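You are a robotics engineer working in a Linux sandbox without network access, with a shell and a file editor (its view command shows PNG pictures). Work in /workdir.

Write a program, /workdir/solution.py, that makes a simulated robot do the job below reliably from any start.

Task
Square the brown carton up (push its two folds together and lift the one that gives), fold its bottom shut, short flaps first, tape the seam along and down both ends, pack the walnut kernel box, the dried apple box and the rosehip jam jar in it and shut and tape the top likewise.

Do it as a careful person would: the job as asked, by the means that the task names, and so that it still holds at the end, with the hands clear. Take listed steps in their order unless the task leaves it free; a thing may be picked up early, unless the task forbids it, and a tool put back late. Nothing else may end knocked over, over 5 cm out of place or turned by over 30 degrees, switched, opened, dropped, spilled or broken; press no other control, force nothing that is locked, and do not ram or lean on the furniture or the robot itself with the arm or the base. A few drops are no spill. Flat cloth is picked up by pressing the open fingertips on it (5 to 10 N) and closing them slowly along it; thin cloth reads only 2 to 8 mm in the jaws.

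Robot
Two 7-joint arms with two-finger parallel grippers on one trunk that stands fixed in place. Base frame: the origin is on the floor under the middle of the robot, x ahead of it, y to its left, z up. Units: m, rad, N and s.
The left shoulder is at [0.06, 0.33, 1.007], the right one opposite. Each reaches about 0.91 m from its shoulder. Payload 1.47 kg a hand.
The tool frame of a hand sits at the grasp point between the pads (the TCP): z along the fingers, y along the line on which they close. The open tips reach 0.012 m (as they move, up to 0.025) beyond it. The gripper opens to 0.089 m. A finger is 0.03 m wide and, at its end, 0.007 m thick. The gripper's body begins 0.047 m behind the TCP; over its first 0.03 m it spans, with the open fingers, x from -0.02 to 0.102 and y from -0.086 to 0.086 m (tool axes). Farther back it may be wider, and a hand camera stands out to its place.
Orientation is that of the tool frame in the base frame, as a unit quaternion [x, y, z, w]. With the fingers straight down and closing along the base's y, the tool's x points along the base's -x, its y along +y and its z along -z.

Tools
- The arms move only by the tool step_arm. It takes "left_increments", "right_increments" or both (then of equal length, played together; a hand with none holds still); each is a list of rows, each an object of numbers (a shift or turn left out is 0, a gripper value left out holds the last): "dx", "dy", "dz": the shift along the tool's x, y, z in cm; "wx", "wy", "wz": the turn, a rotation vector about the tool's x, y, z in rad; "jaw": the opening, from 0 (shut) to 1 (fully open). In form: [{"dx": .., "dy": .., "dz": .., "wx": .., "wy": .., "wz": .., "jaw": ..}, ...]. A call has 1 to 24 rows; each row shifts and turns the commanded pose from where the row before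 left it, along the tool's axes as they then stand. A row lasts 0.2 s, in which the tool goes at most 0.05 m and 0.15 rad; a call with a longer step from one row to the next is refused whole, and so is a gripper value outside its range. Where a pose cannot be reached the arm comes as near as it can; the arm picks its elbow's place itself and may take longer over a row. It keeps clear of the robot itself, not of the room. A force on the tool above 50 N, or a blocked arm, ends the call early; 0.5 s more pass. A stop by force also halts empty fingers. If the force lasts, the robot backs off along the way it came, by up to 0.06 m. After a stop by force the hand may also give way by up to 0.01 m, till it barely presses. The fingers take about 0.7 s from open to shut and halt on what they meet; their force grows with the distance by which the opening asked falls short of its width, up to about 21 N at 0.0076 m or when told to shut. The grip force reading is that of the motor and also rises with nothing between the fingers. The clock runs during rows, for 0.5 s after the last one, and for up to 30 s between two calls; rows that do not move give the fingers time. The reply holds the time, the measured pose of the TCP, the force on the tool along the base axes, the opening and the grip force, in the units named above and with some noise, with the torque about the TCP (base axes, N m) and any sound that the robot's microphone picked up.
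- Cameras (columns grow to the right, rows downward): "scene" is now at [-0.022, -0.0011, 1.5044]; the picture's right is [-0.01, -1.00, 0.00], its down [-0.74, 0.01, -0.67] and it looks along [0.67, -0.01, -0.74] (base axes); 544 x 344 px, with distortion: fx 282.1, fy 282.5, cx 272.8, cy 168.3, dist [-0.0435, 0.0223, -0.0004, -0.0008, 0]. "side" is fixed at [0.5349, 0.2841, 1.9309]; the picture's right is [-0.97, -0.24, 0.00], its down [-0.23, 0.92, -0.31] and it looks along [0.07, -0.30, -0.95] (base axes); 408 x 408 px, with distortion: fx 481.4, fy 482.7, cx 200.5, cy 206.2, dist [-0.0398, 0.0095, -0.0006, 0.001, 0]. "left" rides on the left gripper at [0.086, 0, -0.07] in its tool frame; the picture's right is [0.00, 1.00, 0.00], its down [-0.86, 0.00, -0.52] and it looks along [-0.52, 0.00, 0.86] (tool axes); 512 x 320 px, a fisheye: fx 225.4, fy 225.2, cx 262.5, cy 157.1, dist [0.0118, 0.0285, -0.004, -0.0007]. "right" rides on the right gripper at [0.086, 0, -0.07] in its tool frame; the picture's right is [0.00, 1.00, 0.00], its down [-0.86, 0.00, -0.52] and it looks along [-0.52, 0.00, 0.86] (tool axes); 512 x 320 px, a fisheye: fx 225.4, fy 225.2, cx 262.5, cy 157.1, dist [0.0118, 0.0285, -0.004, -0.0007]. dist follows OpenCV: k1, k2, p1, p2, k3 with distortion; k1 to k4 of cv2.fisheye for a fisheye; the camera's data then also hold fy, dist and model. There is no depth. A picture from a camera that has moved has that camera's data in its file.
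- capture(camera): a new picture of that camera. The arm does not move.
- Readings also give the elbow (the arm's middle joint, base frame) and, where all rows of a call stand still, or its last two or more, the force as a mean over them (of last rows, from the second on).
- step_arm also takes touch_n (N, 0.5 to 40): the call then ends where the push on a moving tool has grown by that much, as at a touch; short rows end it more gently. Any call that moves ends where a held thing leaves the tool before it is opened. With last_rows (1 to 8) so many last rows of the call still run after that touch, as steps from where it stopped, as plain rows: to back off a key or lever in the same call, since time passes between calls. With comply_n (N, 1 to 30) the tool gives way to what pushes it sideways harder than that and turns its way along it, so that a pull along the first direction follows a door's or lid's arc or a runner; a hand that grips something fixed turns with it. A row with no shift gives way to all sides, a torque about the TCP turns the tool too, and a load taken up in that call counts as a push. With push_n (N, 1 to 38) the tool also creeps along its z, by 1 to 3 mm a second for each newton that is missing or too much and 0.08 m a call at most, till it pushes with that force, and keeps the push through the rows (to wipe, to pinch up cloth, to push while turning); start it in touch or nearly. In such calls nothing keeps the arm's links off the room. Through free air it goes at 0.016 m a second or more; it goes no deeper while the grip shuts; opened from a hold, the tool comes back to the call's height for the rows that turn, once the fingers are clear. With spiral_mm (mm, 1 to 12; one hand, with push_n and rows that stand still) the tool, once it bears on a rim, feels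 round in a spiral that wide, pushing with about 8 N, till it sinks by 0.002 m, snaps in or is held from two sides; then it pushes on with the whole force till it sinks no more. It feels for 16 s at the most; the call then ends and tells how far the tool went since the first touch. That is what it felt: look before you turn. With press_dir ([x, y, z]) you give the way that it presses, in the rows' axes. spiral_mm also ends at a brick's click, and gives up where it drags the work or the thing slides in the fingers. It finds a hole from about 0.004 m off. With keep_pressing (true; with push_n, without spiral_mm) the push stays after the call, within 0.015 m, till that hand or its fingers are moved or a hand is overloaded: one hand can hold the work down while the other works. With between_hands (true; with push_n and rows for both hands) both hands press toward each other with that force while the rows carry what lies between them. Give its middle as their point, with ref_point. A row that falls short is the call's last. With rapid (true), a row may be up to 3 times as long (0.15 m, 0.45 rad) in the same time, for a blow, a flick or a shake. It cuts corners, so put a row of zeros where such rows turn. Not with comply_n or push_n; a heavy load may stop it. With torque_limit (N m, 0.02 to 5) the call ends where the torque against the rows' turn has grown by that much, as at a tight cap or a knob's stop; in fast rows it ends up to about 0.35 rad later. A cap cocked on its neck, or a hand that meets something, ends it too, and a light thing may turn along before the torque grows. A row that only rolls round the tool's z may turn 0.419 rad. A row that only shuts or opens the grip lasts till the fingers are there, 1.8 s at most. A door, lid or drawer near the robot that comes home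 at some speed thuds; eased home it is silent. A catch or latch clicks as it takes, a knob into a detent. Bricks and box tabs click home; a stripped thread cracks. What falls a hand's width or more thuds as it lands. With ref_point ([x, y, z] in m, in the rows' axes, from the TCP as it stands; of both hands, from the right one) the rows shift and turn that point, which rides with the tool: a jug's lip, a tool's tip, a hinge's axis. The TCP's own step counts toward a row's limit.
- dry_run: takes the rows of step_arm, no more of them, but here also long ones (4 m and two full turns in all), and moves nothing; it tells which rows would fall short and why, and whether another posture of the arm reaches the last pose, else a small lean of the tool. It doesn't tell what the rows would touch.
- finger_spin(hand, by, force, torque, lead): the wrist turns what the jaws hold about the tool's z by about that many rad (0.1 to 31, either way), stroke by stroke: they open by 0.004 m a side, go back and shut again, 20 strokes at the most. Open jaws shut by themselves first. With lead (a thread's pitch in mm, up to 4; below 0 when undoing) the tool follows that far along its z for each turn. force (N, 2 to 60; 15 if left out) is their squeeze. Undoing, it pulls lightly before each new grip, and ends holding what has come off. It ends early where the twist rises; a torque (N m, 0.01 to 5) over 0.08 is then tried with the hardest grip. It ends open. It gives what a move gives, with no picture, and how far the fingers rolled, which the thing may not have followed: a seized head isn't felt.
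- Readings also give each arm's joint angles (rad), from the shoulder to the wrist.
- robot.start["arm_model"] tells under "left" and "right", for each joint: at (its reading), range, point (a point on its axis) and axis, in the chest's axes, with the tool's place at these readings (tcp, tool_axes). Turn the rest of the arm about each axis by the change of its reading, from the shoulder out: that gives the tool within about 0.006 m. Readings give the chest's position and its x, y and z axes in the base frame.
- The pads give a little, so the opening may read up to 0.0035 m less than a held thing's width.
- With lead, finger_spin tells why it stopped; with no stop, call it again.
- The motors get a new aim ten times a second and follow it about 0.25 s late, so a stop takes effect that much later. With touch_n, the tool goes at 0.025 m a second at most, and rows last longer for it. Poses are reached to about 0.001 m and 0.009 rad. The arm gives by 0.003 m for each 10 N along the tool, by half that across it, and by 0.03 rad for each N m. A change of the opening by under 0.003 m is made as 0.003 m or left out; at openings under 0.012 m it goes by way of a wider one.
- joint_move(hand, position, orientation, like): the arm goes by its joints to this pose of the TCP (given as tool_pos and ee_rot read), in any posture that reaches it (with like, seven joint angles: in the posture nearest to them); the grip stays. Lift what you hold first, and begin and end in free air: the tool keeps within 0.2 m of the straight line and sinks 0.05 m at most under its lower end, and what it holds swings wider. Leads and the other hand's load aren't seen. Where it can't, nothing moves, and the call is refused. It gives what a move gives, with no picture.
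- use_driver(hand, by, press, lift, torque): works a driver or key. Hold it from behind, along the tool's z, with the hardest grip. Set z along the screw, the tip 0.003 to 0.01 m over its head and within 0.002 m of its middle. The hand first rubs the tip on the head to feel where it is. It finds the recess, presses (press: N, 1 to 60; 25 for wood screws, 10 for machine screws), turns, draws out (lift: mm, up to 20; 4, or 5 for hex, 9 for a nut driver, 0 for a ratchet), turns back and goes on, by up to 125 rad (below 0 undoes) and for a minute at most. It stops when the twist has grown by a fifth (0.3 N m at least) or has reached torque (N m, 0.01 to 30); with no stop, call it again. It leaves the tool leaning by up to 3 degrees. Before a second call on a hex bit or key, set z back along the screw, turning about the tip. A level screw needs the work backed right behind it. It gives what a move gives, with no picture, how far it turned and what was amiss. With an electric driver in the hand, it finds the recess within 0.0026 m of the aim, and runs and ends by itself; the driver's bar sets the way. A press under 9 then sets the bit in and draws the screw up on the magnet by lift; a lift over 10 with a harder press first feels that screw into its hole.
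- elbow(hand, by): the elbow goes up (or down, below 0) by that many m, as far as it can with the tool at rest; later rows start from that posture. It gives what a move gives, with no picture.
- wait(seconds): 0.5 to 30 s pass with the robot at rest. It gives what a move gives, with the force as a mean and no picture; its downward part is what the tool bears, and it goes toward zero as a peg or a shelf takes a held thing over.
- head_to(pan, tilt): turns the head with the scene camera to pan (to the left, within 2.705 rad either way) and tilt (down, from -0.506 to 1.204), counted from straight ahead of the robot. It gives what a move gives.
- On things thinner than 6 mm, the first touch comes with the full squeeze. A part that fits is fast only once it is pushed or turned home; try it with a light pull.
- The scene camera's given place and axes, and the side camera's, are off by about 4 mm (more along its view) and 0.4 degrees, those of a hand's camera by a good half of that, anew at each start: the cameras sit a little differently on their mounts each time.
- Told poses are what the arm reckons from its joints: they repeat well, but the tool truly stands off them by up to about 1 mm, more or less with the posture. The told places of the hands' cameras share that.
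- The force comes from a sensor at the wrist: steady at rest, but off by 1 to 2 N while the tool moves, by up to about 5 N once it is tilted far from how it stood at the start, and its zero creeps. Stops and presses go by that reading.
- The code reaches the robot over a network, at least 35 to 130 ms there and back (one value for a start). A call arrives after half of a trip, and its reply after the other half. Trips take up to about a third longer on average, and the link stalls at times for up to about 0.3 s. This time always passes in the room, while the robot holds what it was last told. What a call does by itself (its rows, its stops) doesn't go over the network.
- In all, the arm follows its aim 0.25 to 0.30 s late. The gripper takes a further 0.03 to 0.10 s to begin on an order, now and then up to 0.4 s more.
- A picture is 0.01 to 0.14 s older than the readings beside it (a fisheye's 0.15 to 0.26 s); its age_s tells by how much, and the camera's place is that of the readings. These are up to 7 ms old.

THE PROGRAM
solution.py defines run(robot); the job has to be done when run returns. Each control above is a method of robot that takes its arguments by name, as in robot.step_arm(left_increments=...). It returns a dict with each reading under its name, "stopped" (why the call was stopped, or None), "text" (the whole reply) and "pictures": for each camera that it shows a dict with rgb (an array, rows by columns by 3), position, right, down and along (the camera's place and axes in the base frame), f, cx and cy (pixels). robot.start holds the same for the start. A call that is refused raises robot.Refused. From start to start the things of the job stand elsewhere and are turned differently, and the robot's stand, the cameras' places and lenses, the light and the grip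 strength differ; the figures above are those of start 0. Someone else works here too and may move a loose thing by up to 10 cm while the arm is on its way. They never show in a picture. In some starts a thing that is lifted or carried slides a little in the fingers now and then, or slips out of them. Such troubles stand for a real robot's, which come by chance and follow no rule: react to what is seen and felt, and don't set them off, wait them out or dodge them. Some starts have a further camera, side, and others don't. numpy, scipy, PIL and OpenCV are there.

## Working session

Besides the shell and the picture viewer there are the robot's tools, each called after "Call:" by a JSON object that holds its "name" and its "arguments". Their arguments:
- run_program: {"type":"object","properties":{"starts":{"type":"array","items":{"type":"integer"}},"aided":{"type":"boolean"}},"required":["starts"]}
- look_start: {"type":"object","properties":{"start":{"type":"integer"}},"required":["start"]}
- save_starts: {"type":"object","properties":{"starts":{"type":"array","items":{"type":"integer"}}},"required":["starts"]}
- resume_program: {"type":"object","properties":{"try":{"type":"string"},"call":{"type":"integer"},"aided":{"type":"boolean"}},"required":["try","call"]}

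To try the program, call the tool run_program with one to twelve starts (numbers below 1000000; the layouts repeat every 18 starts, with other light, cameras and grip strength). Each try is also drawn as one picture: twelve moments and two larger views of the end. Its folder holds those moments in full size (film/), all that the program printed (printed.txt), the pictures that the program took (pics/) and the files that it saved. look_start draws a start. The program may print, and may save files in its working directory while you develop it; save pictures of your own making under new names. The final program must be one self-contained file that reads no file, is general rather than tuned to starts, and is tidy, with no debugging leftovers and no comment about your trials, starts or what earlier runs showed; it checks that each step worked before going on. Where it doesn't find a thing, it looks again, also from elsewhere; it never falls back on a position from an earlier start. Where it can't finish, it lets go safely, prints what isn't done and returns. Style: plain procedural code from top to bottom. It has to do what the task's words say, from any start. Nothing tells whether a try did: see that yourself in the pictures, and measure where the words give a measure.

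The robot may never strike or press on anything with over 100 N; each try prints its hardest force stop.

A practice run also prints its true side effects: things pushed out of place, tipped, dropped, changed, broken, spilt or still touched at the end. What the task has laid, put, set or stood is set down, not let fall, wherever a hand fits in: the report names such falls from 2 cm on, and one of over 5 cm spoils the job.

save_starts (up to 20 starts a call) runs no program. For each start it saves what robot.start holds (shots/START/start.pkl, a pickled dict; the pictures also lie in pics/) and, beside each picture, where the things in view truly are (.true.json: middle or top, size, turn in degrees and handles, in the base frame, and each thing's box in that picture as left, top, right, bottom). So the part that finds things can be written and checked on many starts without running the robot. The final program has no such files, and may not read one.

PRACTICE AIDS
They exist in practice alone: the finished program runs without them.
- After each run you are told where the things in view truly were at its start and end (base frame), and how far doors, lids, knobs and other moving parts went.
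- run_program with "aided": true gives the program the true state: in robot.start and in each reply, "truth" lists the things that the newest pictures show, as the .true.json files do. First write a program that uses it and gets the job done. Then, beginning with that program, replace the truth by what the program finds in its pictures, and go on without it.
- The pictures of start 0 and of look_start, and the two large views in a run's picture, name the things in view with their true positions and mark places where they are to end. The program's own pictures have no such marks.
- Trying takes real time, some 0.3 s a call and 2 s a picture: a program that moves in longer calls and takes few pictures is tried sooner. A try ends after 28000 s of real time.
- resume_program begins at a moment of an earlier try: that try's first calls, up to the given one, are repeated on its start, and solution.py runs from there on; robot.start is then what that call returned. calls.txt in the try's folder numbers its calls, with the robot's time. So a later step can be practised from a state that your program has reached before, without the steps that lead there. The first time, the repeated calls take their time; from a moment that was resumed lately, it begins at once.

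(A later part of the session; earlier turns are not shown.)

```bash
cd /workdir && ls && wc src/*.py && cat src/a_core.py
```

```text
__pycache__
b.sh
kin.py
lib0.py
lib1.py
lib2.py
pics
runs
shots
solution.py
src
src_ctx7a
src_ctx8a
start0
tmp
tr.sh
  457  2365 18575 src/a_core.py
  360  2452 18244 src/b_see.py
  699  4662 34837 src/c_job.py
   72   668  4830 src/dbg.py
  124  1328  8908 src/fake.py
    6     9   127 src/t.py
 1718 11484 85521 total
"""Makes up a flat carton, tapes its bottom, packs three goods in it and tapes its top.

A pose is a pair (position, rotation matrix) in the base frame. The carton's axes are
ex (across the seam, away from the robot) and ey (along the seam, to the left).
"""
import re

import cv2
import numpy as np
from scipy.spatial.transform import Rotation

X, Y, Z = np.eye(3)
HANDS = ('left', 'right')
TIP = np.array([0, 0, 0.025])           # end of the shut fingers, in the tool's axes
CAMERA = np.array([0.086, 0, -0.07])     # the hand camera, in the tool's axes
FULL_JAW = 0.0887
ARM_LENGTH = 0.635                      # from the shoulder to the wrist, nearly stretched

TABLE = 0.74
LENGTH, WIDTH, HEIGHT, FLAP = 0.2, 0.143, 0.096, 0.07
WALL_SPAN = 0.14                        # a short wall, from crease to crease
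BOTTOM_UP, UPRIGHT = 0.167, 0.098       # height of the upper creases over the table
FLOOR = 0.008                           # height of the inner bottom over the table
BOARD = TABLE + 0.009
SPOT, SPOT_HEADING = np.array([0.61, -0.2, TABLE]), 54     # where both arms can work on the standing carton
CARTON, GUN = 'carton', 'tape gun'
GOODS = {'walnut kernel box': (0.085, 0.052, 0.040),
         'dried apple box': (0.095, 0.055, 0.036),
         'rosehip jam jar': (0.052, 0.052, 0.064)}
PINCH, PACKING_SLIDE = 0.015, 0.065
SPLAY_MOST, SPLAY, SPLAY_REST = -108, -82, -64      # the near top flap: overbent, held open, let go
GUN_TILT = 12                           # the fingers lean toward the tape gun's head by this angle
ROLLER = np.array([0.186, 0.034, 0.003])    # the gun's roller from the grasp point: ahead, to the right, down
HUB = np.array([0.082, -0.028, -0.023])     # the top of the roll's hub, likewise
ROLLER_RADIUS, HUB_RADIUS = 0.012, 0.037
COLOURS = {'red': (0.85, 0.26, 0.25, 0.13), 'green': (-0.14, 0.52, 0.14, 0.17),     # log(R/G), log(G/B) and their spreads
           'gold': (0.24, 0.9, 0.14, 0.22), 'jam': (0.68, 0.42, 0.18, 0.16),
           'blue': (-0.3, -0.3, 0.22, 0.18), 'orange': (0.53, 0.95, 0.14, 0.25)}

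link = {}       # the robot and what it told last
aim = {}        # the commanded pose of each hand
arms = {}       # the joints of each arm
laden = {}      # what each hand holds
seen = {}       # the place and heading in which each thing was seen last


class GiveUp(Exception):
    """A step of the job cannot be done."""


# ---------------------------------------------------------------- geometry

def vec(*values):
    return np.array(values, float)


def unit(v):
    return np.asarray(v, float) / np.linalg.norm(v)


def sin(degrees):
    return np.sin(np.radians(degrees))


def cos(degrees):
    return np.cos(np.radians(degrees))


def turn(axis, degrees):
    return cv2.Rodrigues(np.asarray(axis, float) * np.radians(degrees))[0]


def turn_vector(rotation):
    return Rotation.from_matrix(rotation).as_rotvec()


def heading_of(v):
    return float(np.degrees(np.arctan2(v[1], v[0])))


def wrap(degrees, period=360):
    return (degrees + period / 2) % period - period / 2


def pointing(heading, down=0):
    return vec(cos(heading) * cos(down), sin(heading) * cos(down), -sin(down))


def axes(heading):
    return pointing(heading), pointing(heading + 90)


def tool(fingers, camera):
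    """The orientation with the fingers along one direction and the camera toward another."""
    z = unit(fingers)
    y = unit(np.cross(z, camera))
    return np.column_stack([np.cross(y, z), y, z])


def placed(point, rotation, spot=TIP):
    """The pose that brings a spot of the tool to a point."""
    return point - rotation @ spot, rotation


def tip_on(point, normal, rotation):
    """The pose in which the shut fingertips touch a face at a point."""
    half = 0.015 * abs(normal @ rotation[:, 0]) + 0.006 * abs(normal @ rotation[:, 1])
    return placed(point + half * normal, rotation)


def shifted(pose, by):
    return pose[0] + by, pose[1]


def backed(pose, by):
    return pose[0] - by * pose[1][:, 2], pose[1]


def tip_reach(width):
    """How far the fingertips reach beyond the grasp point at an opening."""
    return float(np.interp(width, [0, 0.02, 0.04, 0.06, 0.075, FULL_JAW],
                           [0.025, 0.0245, 0.023, 0.02, 0.0165, 0.012]))


def between(a, b, part):
    swing = Rotation.from_rotvec(turn_vector(a[1].T @ b[1]) * part).as_matrix()
    return a[0] + (b[0] - a[0]) * part, a[1] @ swing


def steps_needed(a, b, step, swing):
    return max(1, int(np.ceil(max(np.linalg.norm(b[0] - a[0]) / step,
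                                  np.linalg.norm(turn_vector(a[1].T @ b[1])) / swing))))


# ---------------------------------------------------------------- the arms

def read_arms(start):
    chest = np.array(start['chest position'])
    for hand, model in start['arm_model'].items():
        arms[hand] = dict(at=np.array(model['at']), limits=np.array(model['range']),
                          points=np.array(model['point']) + chest,
                          axes=np.array([unit(a) for a in model['axis']]),
                          tcp=np.array(model['tcp']) + chest,
                          rotation=Rotation.from_matrix(np.array(model['tool_axes']).T).as_matrix())


def forward(hand, joints):
    """The tool's pose and the joints' points and axes at these joint angles."""
    arm = arms[hand]
    rotation, shift = np.eye(3), np.zeros(3)
    points, directions = np.zeros((7, 3)), np.zeros((7, 3))
    for i in range(7):
        points[i], directions[i] = rotation @ arm['points'][i] + shift, rotation @ arm['axes'][i]
        swing = cv2.Rodrigues(directions[i] * (joints[i] - arm['at'][i]))[0]
        rotation, shift = swing @ rotation, swing @ (shift - points[i]) + points[i]
    return (rotation @ arm['tcp'] + shift, rotation @ arm['rotation']), points, directions


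def elbow_axes(hand, points):
    """Up and outward, seen across the line from the shoulder to the wrist."""
    line = unit(points[5] - points[1])
    up = unit(Z - line * line[2])
    return up, np.cross(up, line) * (1 if hand == 'left' else -1)


def solve(hand, target, joints, rounds=15, elbow=None):
    """The joint angles nearest to the given ones that reach a pose, and by how much they miss it.

    With elbow, the elbow also leans outward by that many degrees.
    """
    for _ in range(rounds):
        (position, rotation), points, directions = forward(hand, joints)
        error = np.r_[target[0] - position, 0.3 * turn_vector(target[1] @ rotation.T)]
        jacobian = np.vstack([np.cross(directions, position - points).T, 0.3 * directions.T])
        if elbow is not None:
            up, outward = elbow_axes(hand, points)
            across = outward * cos(elbow) - up * sin(elbow)
            error = np.r_[error, (points[1] - points[3]) @ across]
            jacobian = np.vstack([jacobian, np.r_[np.cross(directions[:3], points[3] - points[:3]) @ across, np.zeros(4)]])
        miss = np.linalg.norm(error)
        if miss < 2e-4:
            break
        change = jacobian.T @ np.linalg.solve(jacobian @ jacobian.T + (1e-5 + 0.02 * miss) * np.eye(len(error)), error)
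        joints = joints + change * min(1, 0.4 / np.abs(change).max())
    return joints, miss


def postures(hand, pose):
    """Joint angles for a pose, with the elbow more or less outward and the wrist bent either way."""
    reach = backed(pose, 0.29)[0] - arms[hand]['points'][1]
    inward = np.radians(heading_of(reach)) * (-1 if hand == 'left' else 1)
    for elbow in (10, 25, 42, 60):
        joints, miss = solve(hand, pose, vec(inward - 0.6, 0.6, 0.8, 1.7, -0.5, 1, 0), 60, elbow)
        flipped, flipped_miss = solve(hand, pose, joints * vec(1, 1, 1, 1, 1, -1, 1) + np.pi * vec(0, 0, 0, 0, 1, 0, 1), 60, elbow)
        for found, error in ((joints, miss), (flipped, flipped_miss)):
            if error < 1e-3:
                yield wrap(found, 2 * np.pi)


def ease(hand, joints, path):
    """How far, at the worst, the arm stays from its limits, its dead points and the table along a path."""
    low, high = arms[hand]['limits'].T
    worst = []
    for last, target in zip(path[:1] + path, path):
        count = steps_needed(last, target, 0.04, 0.2)
        for i in range(count):
            joints, miss = solve(hand, between(last, target, (i + 1) / count), joints)
            if miss > 1e-3:
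                return -1
            points = forward(hand, joints)[1]
            up, outward = elbow_axes(hand, points)
            lean = np.arctan2((points[3] - points[1]) @ outward, (points[3] - points[1]) @ up)
            worst.append(min((joints - low).min(), (high - joints).min(), joints[3] - 0.5, lean + 0.35, 1.75 - lean,
                             0.15 + abs(joints[1]), 0.15 + abs(joints[5]),
                             10 * max(0.45 - points[5, 0], points[5, 2] - TABLE - 0.125)))
    return min(worst) + 0.1 * np.mean(worst)


# ---------------------------------------------------------------- moving

def call(name, **arguments):
    reply = getattr(link['robot'], name)(**arguments)
    if name != 'capture':
        link['reply'] = reply
    return reply


def reading(hand, name):
    return link['reply'][hand + '_' + name]


def pose_of(hand):
    return np.array(reading(hand, 'tool_pos')), Rotation.from_quat(reading(hand, 'ee_rot')).as_matrix()


def force_on(hand):
    return np.array(reading(hand, 'wrist_force'))


def tip_of(hand):
    position, rotation = pose_of(hand)
    return position + rotation @ TIP


def rows_to(hand, poses, jaw):
    """The rows that take a hand's commanded pose through these poses."""
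    rows = []
    for target in poses:
        position, rotation = aim[hand]
        values = np.r_[100 * rotation.T @ (target[0] - position), turn_vector(rotation.T @ target[1])]
        rows.append(dict(zip(('dx', 'dy', 'dz', 'wx', 'wy', 'wz'), np.round(values, 6).tolist())))
        if jaw is not None:
            rows[-1]['jaw'] = min(1.0, float(jaw) / FULL_JAW)
        aim[hand] = target
    return rows


def trouble_of(stop):
    """Words for a stop. If a thing slipped from a hand, notes that it has to be looked for below that hand."""
    for hand, name in list(laden.items()):
        if 'left the tool' in stop and (hand + ' hand' in stop or len(laden) == 1):
            place, heading = seen[name]
            seen[name] = np.r_[aim[hand][0][:2], place[2]], heading
            del laden[hand]
            return 'the %s slipped from the fingers' % name
    return 'the arms were stopped: ' + stop


def move(left=None, right=None, step=0.04, swing=0.13, rest=0, left_jaw=None, right_jaw=None, touch=None):
    """Takes each hand through its poses, in step with the other. True if a touch ended it."""
    paths = {hand: path if isinstance(path, list) else [path]
             for hand, path in zip(HANDS, (left, right)) if path is not None}
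    jaws = dict(left=left_jaw, right=right_jaw)
    for hand in HANDS:
        if jaws[hand]:
            laden.pop(hand, None)
    poses, last = {hand: [] for hand in paths}, dict(aim)
    for i in range(max(len(path) for path in paths.values())):
        targets = {hand: path[min(i, len(path) - 1)] for hand, path in paths.items()}
        count = max(steps_needed(last[hand], targets[hand], step, swing) for hand in paths)
        for hand in paths:
            poses[hand] += [between(last[hand], targets[hand], (j + 1) / count) for j in range(count)]
        last = targets
    for hand in paths:
        poses[hand] += [last[hand]] * rest
    for first in range(0, len(poses[hand]), 24):
        arguments = {hand + '_increments': rows_to(hand, poses[hand][first:first + 24], jaws[hand]) for hand in paths}
        reply = call('step_arm', **arguments, **({} if touch is None else {'touch_n': touch}))
        stop, wanted = reply['stopped'], dict(aim)
        if stop:
            aim.update({hand: pose_of(hand) for hand in HANDS})
            if touch is not None and 'as was asked' in stop:
                return True
            if 'left the tool' not in stop or any(hand + ' hand' in stop for hand in laden):
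                raise GiveUp(trouble_of(stop))
            done = first + int(re.search(r'\d+', stop)[0]) - 1
            remaining = [poses[hand][done:] if hand in paths else wanted[hand] for hand in HANDS]
            return move(*remaining, step, swing, 0, left_jaw, right_jaw, touch)
        for hand in paths:
            if hand + ' hand out of reach' in reply['text']:
                aim[hand] = pose_of(hand)
                if np.linalg.norm(wanted[hand][0] - aim[hand][0]) > 0.015:
                    raise GiveUp('the %s hand cannot reach its place' % hand)
    return False


def go(hand, path, jaw=None, **options):
    return move(**{hand: path, hand + '_jaw': jaw}, **options)


def shift(hand, by, **options):
    return go(hand, shifted(aim[hand], by), **options)


def grip(hand, opening):
    """Sets the jaws, waits for them and tells their opening."""
    go(hand, aim[hand], jaw=opening, rest=5)
    return reading(hand, 'width')


def take(hand, name, least, most):
    """Shuts the jaws on a thing, and checks by their opening that they have it."""
    if not least < grip(hand, 0) < most:
        raise GiveUp('the %s hand missed the %s' % (hand, name))
    laden[hand] = name


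def feel(hand, by, force=2.0):
    """Moves slowly until the hand touches something. True if it did. The other hand keeps its push."""
    other = HANDS[hand == 'left']
    pushing_toward = aim[other]
    touched = shift(hand, by, step=0.003, touch=force)
    if np.linalg.norm(pushing_toward[0] - aim[other][0]) > 0.002:
        go(other, pushing_toward, step=0.005)
    return touched


def steady_force(hand):
    go(hand, aim[hand], rest=3)
    return force_on(hand)


def press(hand, direction, force, zero, depth=0.03):
    """Leans along a direction until the hand pushes with this force. True if it does."""
    gone = 0
    for _ in range(8):
        missing = force + (force_on(hand) - zero) @ direction
        if abs(missing) < 1.5:
            return True
        more = float(np.clip(0.0007 * missing, -0.008, min(0.008, depth - gone)))
        gone += more
        shift(hand, more * direction, step=0.004, rest=3)
    return False


def lowest(hand, joints):
    """The height of the lowest part of the hand, or of the tape gun in it."""
    position, rotation = forward(hand, joints)[0]
    spots = [2 * TIP, 1.2 * CAMERA, vec(0, 0.08, -0.06), vec(0, -0.08, -0.06)]
    if hand == 'right' and hand in laden:
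        spots += [turn(Y, -tilt) @ (1.1 * ROLLER) for tilt in (GUN_TILT, 45)]
    return position[2] + min(rotation[2] @ spot for spot in spots)


def swing_to(hand, goal):
    """Takes the arm through free air to these joint angles. Where the hand would dip on the way, the shoulder lifts it."""
    for _ in range(3):
        start = np.array(reading(hand, 'joint angles'))

        def way(part, lift):
            return start + (goal - start) * part - lift * sin(180 * part) * np.eye(7)[1]

        floor = min(lowest(hand, start), lowest(hand, goal), 1.0) - 0.01
        lift = max(np.arange(0, 1.1, 0.1), key=lambda lift: min(
            [floor] + [lowest(hand, way(part, lift)) for part in np.linspace(0.1, 0.9, 9)]))
        count = int(max(np.abs(goal - start).max(), 4 * lift) / 0.6) + 1
        for joints in (way((i + 1) / count, lift) for i in range(count)):
            pose = forward(hand, joints)[0]
            try:
                reply = call('joint_move', hand=hand, position=pose[0].tolist(), like=joints.tolist(),
                             orientation=Rotation.from_matrix(pose[1]).as_quat().tolist())
            except link['robot'].Refused:
                note('refused', hand, joints)
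                go(hand, pose)
                continue
            aim[hand] = pose
            if reply['stopped']:
                aim.update({hand: pose_of(hand) for hand in HANDS})
                raise GiveUp(trouble_of(reply['stopped']))
        if np.abs(goal - reading(hand, 'joint angles')).max() < 0.25:
            return
    raise GiveUp('the %s arm did not get into its posture' % hand)


def plan(hand, paths):
    """The ease of the easiest of these paths, its number and the best posture to begin it in."""
    choices = [(ease(hand, joints, path), i, joints) for i, path in enumerate(paths) for joints in postures(hand, path[0])]
    return max(choices, key=lambda choice: choice[0], default=(-1, 0, None))


def enter(hand, *paths):
    """Swings the arm to the start of the easiest of these paths, in the best posture for it. Tells which."""
    score, i, joints = plan(hand, paths)
    if score < 0.06 or link.get("verbose"): note('enter', hand, i, score, joints)
    if score < 0:
        raise GiveUp('the %s hand cannot reach its work' % hand)
    swing_to(hand, joints)
    return i


def rise(hand, height=1.08):
    """Lifts the hand, and draws it in as far as the arm's length asks."""
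    lift = max(0, height - aim[hand][0][2]) * Z
    points = forward(hand, reading(hand, 'joint angles'))[1]
    wrist = points[5] + lift - points[1]
    excess = np.linalg.norm(wrist[:2]) - np.sqrt(ARM_LENGTH ** 2 - wrist[2] ** 2)
    shift(hand, lift - max(0, excess) * pointing(heading_of(wrist)))


def park(hand):
    """Lifts the hand clear and swings it out of the head camera's view."""
    rise(hand)
    swing_to(hand, vec(-1.3, 0.25, 0.8, 1.7, -0.2, 1.5, -0.4))


def withdraw(hand):
    """Lets go of what the fingers hold, and lifts the hand clear."""
    if hand in laden:
        grip(hand, min(FULL_JAW, reading(hand, 'width') + 0.02))
    if aim[hand][0][2] < 1.0:
        go(hand, backed(aim[hand], 0.05), step=0.02)
        rise(hand, 1.04)


def attempt(hands, step, *arguments):
    """Does a step. If it goes wrong, takes these hands clear and begins it anew."""
    for tries_left in (3, 2, 1, 0):
        try:
            return step(*arguments)
        except GiveUp as trouble:
            if not tries_left:
                raise
            print('Trying again, because %s.' % trouble)
            for hand in hands:
                withdraw(hand)


def view_from(hand, point, distance=0.31):
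    """Brings the hand's camera to a clear view of a point."""
    outward = heading_of(point - arms[hand]['points'][1])
    for lean in (15, 30, 45):
        views = [[placed(point - distance * pointing(heading, 105 - lean),
                         tool(pointing(heading, 90 - lean), pointing(heading)), CAMERA)]
                 for heading in outward + vec(0, -25, 25)]
        if plan(hand, views)[0] > 0.3:
            break
    enter(hand, *views)
```

```bash
cd /workdir && cat src/b_see.py
```

```text
# ---------------------------------------------------------------- pictures

def project(picture, points):
    """The pixels at which points show."""
    x, y, z = [(points - picture['position']) @ picture[axis] for axis in ('right', 'down', 'along')]
    k = picture['dist']
    if picture['model'] == 'fisheye':
        across = np.hypot(x, y) + 1e-9
        angle = np.arctan2(across, z)
        scale = angle * np.polyval([k[3], k[2], k[1], k[0], 1], angle ** 2) / across
    else:
        z = np.maximum(z, 1e-3)
        scale = np.polyval([k[1], k[0], 1], (x * x + y * y) / (z * z)) / z
    return np.stack([picture['cx'] + picture['f'] * x * scale, picture['cy'] + picture['fy'] * y * scale], -1)


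def edge_maps(log):
    """For each of twelve directions, how clearly a step of colour or a thin line runs that way through each pixel.

    Card and wood differ mostly in tint, so that counts most.
    """
    colours = log @ np.array([[2, 2, 2], [-17, 30, -13], [5, 0, -5]], np.float32).T
    columns, rows = np.meshgrid(np.arange(-9, 10), np.arange(-9, 10))
    maps = []
    for angle in range(0, 180, 15):
        along, across = columns * cos(angle) + rows * sin(angle), (rows * cos(angle) - columns * sin(angle)) / 1.5
        bell = np.exp(-(along / 4) ** 2 / 2 - across ** 2 / 2)
        step, line = across * bell, (across ** 2 - np.average(across ** 2, weights=bell)) * bell
        maps.append(np.sqrt(sum((cv2.filter2D(colours, -1, 2 * kernel / np.abs(kernel).sum()) ** 2).sum(-1)
                                for kernel in (step, 1.3 * line))))
    maps = np.dstack(maps)
    nearby = cv2.blur(cv2.dilate(maps.max(-1), np.ones((7, 7))), (7, 7))
    return (maps - maps.mean(-1, keepdims=True)) / (0.6 + 0.6 * nearby[..., None])


def clear_view(picture, pose, width):
    """Which pixels of a hand's camera are not taken up by its fingers, its body or the lens's rim."""
    clear = np.zeros(picture['rgb'].shape[:2], np.uint8)
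    cv2.circle(clear, (round(picture['cx']), round(picture['cy'])), round(1.1 * picture['f']), 1, -1)
    end = tip_reach(width)
    for side in (1, -1):
        for near, far, inner, outer, half in ((end - 0.04, end, width / 2, width / 2 + 0.011, 0.015),
                                              (-0.045, end - 0.04, width / 2, 0.03 + 0.5 * width, 0.018),
                                              (-0.07, -0.047, 0, 0.05 + 0.42 * width, 0.022)):
            corners = vec(*[(x, side * y, z) for x in (-half, half) for y in (inner, outer) for z in (near, far)])
            pixels = project(picture, pose[0] + corners @ pose[1].T)
            cv2.fillConvexPoly(clear, cv2.convexHull(np.round(pixels).astype(np.int32)), 0)
    return cv2.erode(clear, np.ones((9, 9))).astype(np.float32)


def prepared(picture, clear):
    """Adds the picture's edges and, for each of the known colours, how well each pixel matches it."""
    rgb = picture['rgb'].astype(np.float32)
    log = np.log(rgb + 0.05 * np.median(rgb) + 1)
    hue = cv2.GaussianBlur(log[..., :2] - log[..., 1:], (0, 0), 0.7)
    paint = np.dstack([np.exp(-(((hue - colour[:2]) / colour[2:]) ** 2).sum(-1) / 2) for colour in COLOURS.values()])
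    clear = clear[..., None]
    return dict(picture, clear=clear, edges=edge_maps(log) * clear, paint=paint.astype(np.float32) * clear)


def look(*cameras):
    """Fresh pictures from these cameras."""
    hands = {camera: aim[camera] for camera in cameras if camera in HANDS}
    if hands:
        move(**hands, rest=1)
    pictures = []
    for camera in cameras:
        picture = call('capture', camera=camera)['pictures'][camera]
        pictures.append(prepared(picture, clear_view(picture, pose_of(camera), reading(camera, 'width'))
                                 if camera in HANDS else np.ones(picture['rgb'].shape[:2], np.float32)))
    return pictures


def sample(maps, pixels, layers):
    """The values of a stack of maps at pixels, each from its own layer; 0 outside the picture."""
    height, width, depth = maps.shape
    corner = np.floor(pixels).astype(int)
    part = pixels - corner
    within = (corner >= 0).all(-1) & (corner < (width - 1, height - 1)).all(-1)
    index = np.where(within, (corner[..., 1] * width + corner[..., 0]) * depth + layers, 0)
    upper, lower = [maps.take(index + row) * (1 - part[..., 0]) + maps.take(index + row + depth) * part[..., 0]
                    for row in (0, width * depth)]
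    return within * (upper * (1 - part[..., 1]) + lower * part[..., 1])


# ---------------------------------------------------------------- shapes

def pieces(start, end):
    count = max(1, round(np.linalg.norm(end - start) / 0.012))
    points = np.linspace(start, end, count + 1)
    return list(zip(points[:-1], points[1:]))


def ring(middle, radius, count):
    around = np.linspace(0, 360, count + 1)
    return middle + radius * np.stack([cos(around), sin(around), 0 * around], -1)


def circle(middle, radius, count=24):
    points = ring(middle, radius, count)
    return list(zip(points[:-1], points[1:]))


def outline(panel):
    corner, a, b = panel
    return pieces(corner, corner + a) + pieces(corner + b, corner + a + b) \
        + pieces(corner, corner + b) + pieces(corner + a, corner + a + b)


def block(low, high):
    """The top and the four sides of a block, each as a corner and two sides."""
    x, y, z = np.diag(high - low)
    return [(low + z, x, y), (low, x, z), (low + y, x, z), (low, y, z), (low + x, y, z)]


def shape(panels, lines, spots=(), unlike=()):
    """A thing in its own frame: panels that hide what is behind them, short pieces of its edges,
    spots that have a colour and spots beside it that have not."""
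    return dict(panels=np.reshape(panels, (-1, 3, 3)), lines=np.reshape(lines, (-1, 2, 3)),
                spots=np.reshape([spot[0] for spot in [*spots, *unlike]], (-1, 3)),
                colours=np.array([list(COLOURS).index(spot[1]) for spot in [*spots, *unlike]], int),
                signs=np.r_[np.ones(len(spots)), -np.ones(len(unlike))])


def carton_panels(angle, upper, lower):
    """The walls and flaps of the upright carton, from the middle of its walls.

    The angle is that between two walls; upper holds the inward angles of the near, far, left and right flap.
    """
    span = WALL_SPAN * (X * sin(angle) - Y * cos(angle)) + 0.005 * X
    near_right = -span / 2 - (LENGTH + 0.002) / 2 * Y - HEIGHT / 2 * Z
    length = (LENGTH + 0.002) * Y
    walls = [(near_right, length), (near_right + span + length, -length), (near_right + length, span), (near_right + span, -span)]
    panels = []
    for i, ((corner, side), bend) in enumerate(zip(walls, upper)):
        inward, gap, inset = np.cross(unit(side), Z), 0.003 * unit(side), 0.004 * Z * (i > 1)
        panels += [(corner + inset, side, HEIGHT * Z - 2 * inset),
                   (corner + HEIGHT * Z - inset + gap, side - 2 * gap, FLAP * (Z * cos(bend) + inward * sin(bend)))]
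        if lower:
            panels.append((corner + inset + gap, side - 2 * gap, -FLAP * Z))
    return np.array(panels)


def carton_shape(panels):
    return shape(panels, [piece for panel in panels for piece in outline(panel)])


def standing_shape(height, flaps=(0, 0, 0, 0), angle=87):
    """The carton on the table with its upper creases at this height."""
    panels = carton_panels(angle, flaps, height > HEIGHT + FLAP / 2)
    panels[:, 0] += (height - HEIGHT / 2) * Z
    return carton_shape(panels)


def lying_shape(angle):
    """The carton lying on a long wall, from the middle of that wall."""
    panels = carton_panels(angle, (0, 0, 0, 0), True) @ turn(Y, -90).T
    panels[:, 0] += (WALL_SPAN * (Z * sin(angle) - Y * cos(angle)) + 0.009 * Z) / 2
    return carton_shape(panels)


def good_shape(name):
    length, width, height = GOODS[name]
    if length == width:
        lid = [(point, 'gold') for radius in (0.009, 0.02) for point in ring(height * Z, radius, 8)[1:]]
        jam = [(point, 'jam') for point in ring(0.03 * Z, width / 2, 8)[1:]]
        return shape(block(vec(-0.017, -0.017, 0), vec(0.017, 0.017, height - 0.002)), circle((height - 0.001) * Z, 0.025), lid + jam,
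                     [(point, 'gold') for point in ring(0.055 * Z, 0.042, 18)[1:]])
    colour = 'green' if 'walnut' in name else 'red'
    panels = block(vec(-length / 2, -width / 2, 0), vec(length / 2, width / 2, height))
    rim = [(vec(x * (length / 2 - 0.004), y * (width / 2 - 0.004), height), colour)
           for x in (-1, -0.5, 0, 0.5, 1) for y in (-1, 0, 1) if abs(x) == 1 or y]
    return shape(panels, [piece for panel in panels for piece in outline(panel)],
                 rim + [(corner + i * a + j * b, colour) for corner, a, b in panels[1:] for i in (0.15, 0.85) for j in (0.15, 0.85)])


def gun_shape():
    """The tape gun as it lies, from its grasp point."""
    hub, handle = HUB * (1, -1, -1), block(vec(-0.105, -0.011, -0.016), vec(0.021, 0.011, 0.012))[0]
    return shape([], circle(hub, HUB_RADIUS) + circle(hub, 0.054) + outline(handle),
                 [(point, 'blue') for point in ring(hub, 0.026, 8)[1:]] + [(point, 'orange') for point in ring(hub, 0.046, 8)[1:]]
                 + [(vec(x, 0, 0.012), 'blue') for x in np.linspace(-0.095, 0.01, 12)])


# ---------------------------------------------------------------- finding things

def unhidden(points, panels, eye):
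    """Which points no panel hides from an eye."""
    clear = np.ones(len(points), bool)
    for corner, a, b in panels:
        basis = np.linalg.inv(np.column_stack([a, b, unit(np.cross(a, b))]))
        origin, ends = basis @ (eye - corner), (points - corner) @ basis.T
        through = (origin[2] * ends[:, 2] < 0) & (np.abs(ends[:, 2]) > 0.001)
        hits = origin + (ends - origin) * (origin[2] / (origin[2] - ends[:, 2] + 1e-12))[:, None]
        clear &= ~(through & (hits[:, :2] > 0).all(1) & (hits[:, :2] < 1).all(1))
    return clear


def search(score, start, spans, steps, rounds):
    """The values near start with the best score, from ever finer grids round the best ones so far.

    The score is asked for many rows of values at once, and for the number of the round.
    """
    def grid(spans, steps):
        ranges = [np.arange(-round(span / step), round(span / step) + 1) * step for span, step in zip(spans, steps)]
        return np.stack(np.meshgrid(*ranges), -1).reshape(-1, len(start))

    steps = np.array(steps, float)
    rows = start + grid(spans, steps)
    for level in range(rounds):
        scores = np.concatenate([score(rows[i:i + 1000], level) for i in range(0, len(rows), 1000)])
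        best = rows[np.argsort(-scores)[:60 // (level + 1)]]
        steps = steps / 2
        rows = np.unique((best[:, None] + grid(np.minimum(spans, steps), steps)).reshape(-1, len(start)).round(6), axis=0)
    return best[0]


def drawn(picture, lines):
    """The middles of short lines in a picture, and the numbers of their directions."""
    ends = project(picture, lines)
    way = ends[..., 1, :] - ends[..., 0, :]
    return ends.mean(-2), np.round(np.arctan2(way[..., 1], way[..., 0]) / np.radians(15)).astype(int) % 12


def visible_parts(thing, picture, pose):
    """The pieces of edge that a picture would show of a thing in a pose, none twice, and its spots, their colours and weights."""
    eye = pose[1].T @ (picture['position'] - pose[0])
    lines = thing['lines'][unhidden(thing['lines'].mean(1), thing['panels'], eye)]
    middles, directions = drawn(picture, pose[0] + lines @ pose[1].T)
    same = (np.linalg.norm(middles[:, None] - middles, axis=-1) < picture['f'] / 70) & (np.abs(wrap(directions[:, None] - directions, 12)) < 2)
    kept = []
    for i in range(len(lines)):
        if not same[i, kept].any():
            kept.append(i)
    shown = unhidden(thing['spots'], thing['panels'], eye)
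    signs = thing['signs'][shown]
    return lines[kept], thing['spots'][shown], thing['colours'][shown], signs / max(1, (signs > 0).sum())


def agreement(thing, pictures, poses, guess, step):
    """A function that tells how well the pictures show a thing, for rows of values that poses turns into its poses."""
    pose = [part[0] for part in poses(np.array([guess]))]
    parts = [visible_parts(thing, picture, pose) for picture in pictures]
    blurred = {}

    def score(rows, level):
        positions, rotations = poses(rows)
        total = 0
        for i, (picture, (lines, spots, colours, weights)) in enumerate(zip(pictures, parts)):
            if (i, level) not in blurred:
                distance = np.linalg.norm(pose[0] + lines.mean(1) @ pose[1].T - picture['position'], axis=1).mean()
                spread = max(0.3, 0.5 * step * picture['f'] / distance / 2 ** level)
                edges, paint = [cv2.GaussianBlur(picture[key], (0, 0), spread) for key in ('edges', 'paint')]
                blurred[i, level] = edges * np.hypot(1, spread / 2), paint
            edges, paint = blurred[i, level]
            ends, dots = [positions[:, None] + points.reshape(-1, 3) @ rotations.transpose(0, 2, 1) for points in (lines, spots)]
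            total = total + sample(edges, *drawn(picture, ends.reshape(len(rows), -1, 2, 3))).sum(1) \
                + len(lines) * sample(paint, project(picture, dots), colours) @ weights
        return total

    return score


def quality(thing, pictures, pose):
    """How clearly the pictures show a thing in a pose: its edges count up to about 0.7, its colours up to 1."""
    edges, paint = np.zeros(2), np.zeros(2)
    for picture in pictures:
        lines, spots, colours, weights = visible_parts(thing, picture, pose)
        middles, directions = drawn(picture, pose[0] + lines @ pose[1].T)
        dots = project(picture, pose[0] + spots @ pose[1].T)
        edges += sample(picture['edges'], middles, directions).sum(), sample(picture['clear'], middles, 0).sum()
        paint += sample(picture['paint'], dots, colours) @ weights, sample(picture['clear'], dots, 0) @ (weights * (weights > 0))
    return edges[0] / max(edges[1], 0.1 * len(thing['lines']), 15) + paint[0] / max(paint[1], 0.5)


def fit(thing, pictures, place, heading, reach, swing):
    """The place and heading near these at which a thing fits the pictures best, and how well it fits there."""
    def poses(rows):
        rotations = Rotation.from_rotvec(np.outer(rows[:, 2], Z), degrees=True).as_matrix()
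        return np.c_[rows[:, :2], np.full(len(rows), place[2])], rotations

    size = np.linalg.norm(thing['lines'][..., :2], axis=-1).mean()

    def refined(start, reach, swing, step):
        score = agreement(thing, pictures, poses, start, step)
        return search(score, start, (*np.broadcast_to(reach, 2), swing), (step, step, np.degrees(step / size)), 4)

    fits = []
    for scope in ((0.024, min(swing, 10), 0.008), (reach, swing, 0.012))[:1 + (np.max(reach) > 0.03)]:
        x, y, angle = refined(refined(vec(place[0], place[1], heading), *scope), 0.008, min(swing, 0.4 / size), 0.004)
        fits.append((vec(x, y, place[2]), angle, quality(thing, pictures, (vec(x, y, place[2]), turn(Z, angle)))))
    return fits[-1] if fits[-1][2] > 1.1 * fits[0][2] else fits[0]


def sight(name, thing, pictures, reach=0.12, swing=30):
    """Looks for a thing round where it was seen last. True if it shows; its place is then noted."""
    place, heading, clarity = fit(thing, pictures, *seen[name], reach, swing * (name != 'rosehip jam jar'))
    if clarity > (0.2 if name == CARTON else 0.48):
        seen[name] = place, heading
        return True
    return False


def find(name, thing, hand):
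    """Looks at a thing with a hand's camera. If it does not show, searches with the head's camera and looks from elsewhere."""
    top = np.r_[thing['lines'].mean((0, 1))[:2], thing['lines'][..., 2].max()]
    for aside in (0, 0, 0.12, -0.12):
        view_from(hand, seen[name][0] + turn(Z, seen[name][1]) @ top + aside * Y, 0.36 if top[2] < 0.02 else 0.3)
        if sight(name, thing, look(hand), 0.12 + abs(aside), 40):
            return seen[name]
        park(hand)
        sight(name, thing, look('scene'), 0.3, 90 if name in GOODS else 45)
    raise GiveUp('the %s was not found' % name)


def confirm(name, thing, *cameras):
    """Looks again from close by, and tells the thing's place if it is still where the hand is heading."""
    place, heading = seen[name]
    if not sight(name, thing, look(*cameras)) or np.linalg.norm(seen[name][0] - place) > 0.018 or abs(seen[name][1] - heading) > 7:
        raise GiveUp('the %s is no longer where it was' % name)
    return seen[name]


def survey():
    """Takes the arms out of the way and looks over the table for everything."""
    for hand in HANDS:
        park(hand)
    call('head_to', pan=-0.2, tilt=0.85)
    pictures = look('scene')
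    seen.update({CARTON: (vec(0.68, -0.2, TABLE), 0), GUN: (vec(0.68, -0.52, TABLE + 0.032), 0)})
    sight(CARTON, lying_shape(2), pictures, (0.15, 0.25), 40)
    sight(GUN, gun_shape(), pictures, (0.17, 0.25), 60)
    for name in GOODS:
        seen[name] = vec(0.73, 0.15, BOARD), 0
        if not sight(name, good_shape(name), pictures, (0.23, 0.3), 90):
            find(name, good_shape(name), 'left')
            park('left')


def gun_in_hand():
    """By its hub: the tilt of the fingers against the gun, and how far the gun has slid ahead in them."""
    pictures = look('right')
    position, rotation = pose_of('right')

    def poses(rows):
        tilted = rotation @ Rotation.from_rotvec(np.outer(-rows[:, 2], Y), degrees=True).as_matrix()
        return position + tilted[:, :, 0] * rows[:, :1] + tilted[:, :, 1] * rows[:, 1:2], tilted

    hub = shape([], circle(HUB, HUB_RADIUS, 60), [(point, colour) for radius, colour in ((0.031, 'blue'), (0.045, 'orange'))
                                                  for point in ring(HUB, radius, 12)[1:]],
                [(point, 'blue') for point in ring(HUB, 0.045, 24)[1:]])
    start = vec(0, 0, 20)
    best = search(agreement(hub, pictures, poses, start, 0.002), start, (0.02, 0.006, 36), (0.002, 0.002, 1.5), 4)
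    clarity = quality(hub, pictures, [part[0] for part in poses(best[None])])
    note('in hand', best, clarity)
    if clarity < 0.5:
        raise GiveUp('the tape gun is not in the hand')
    return vec(best[2], best[0])
```

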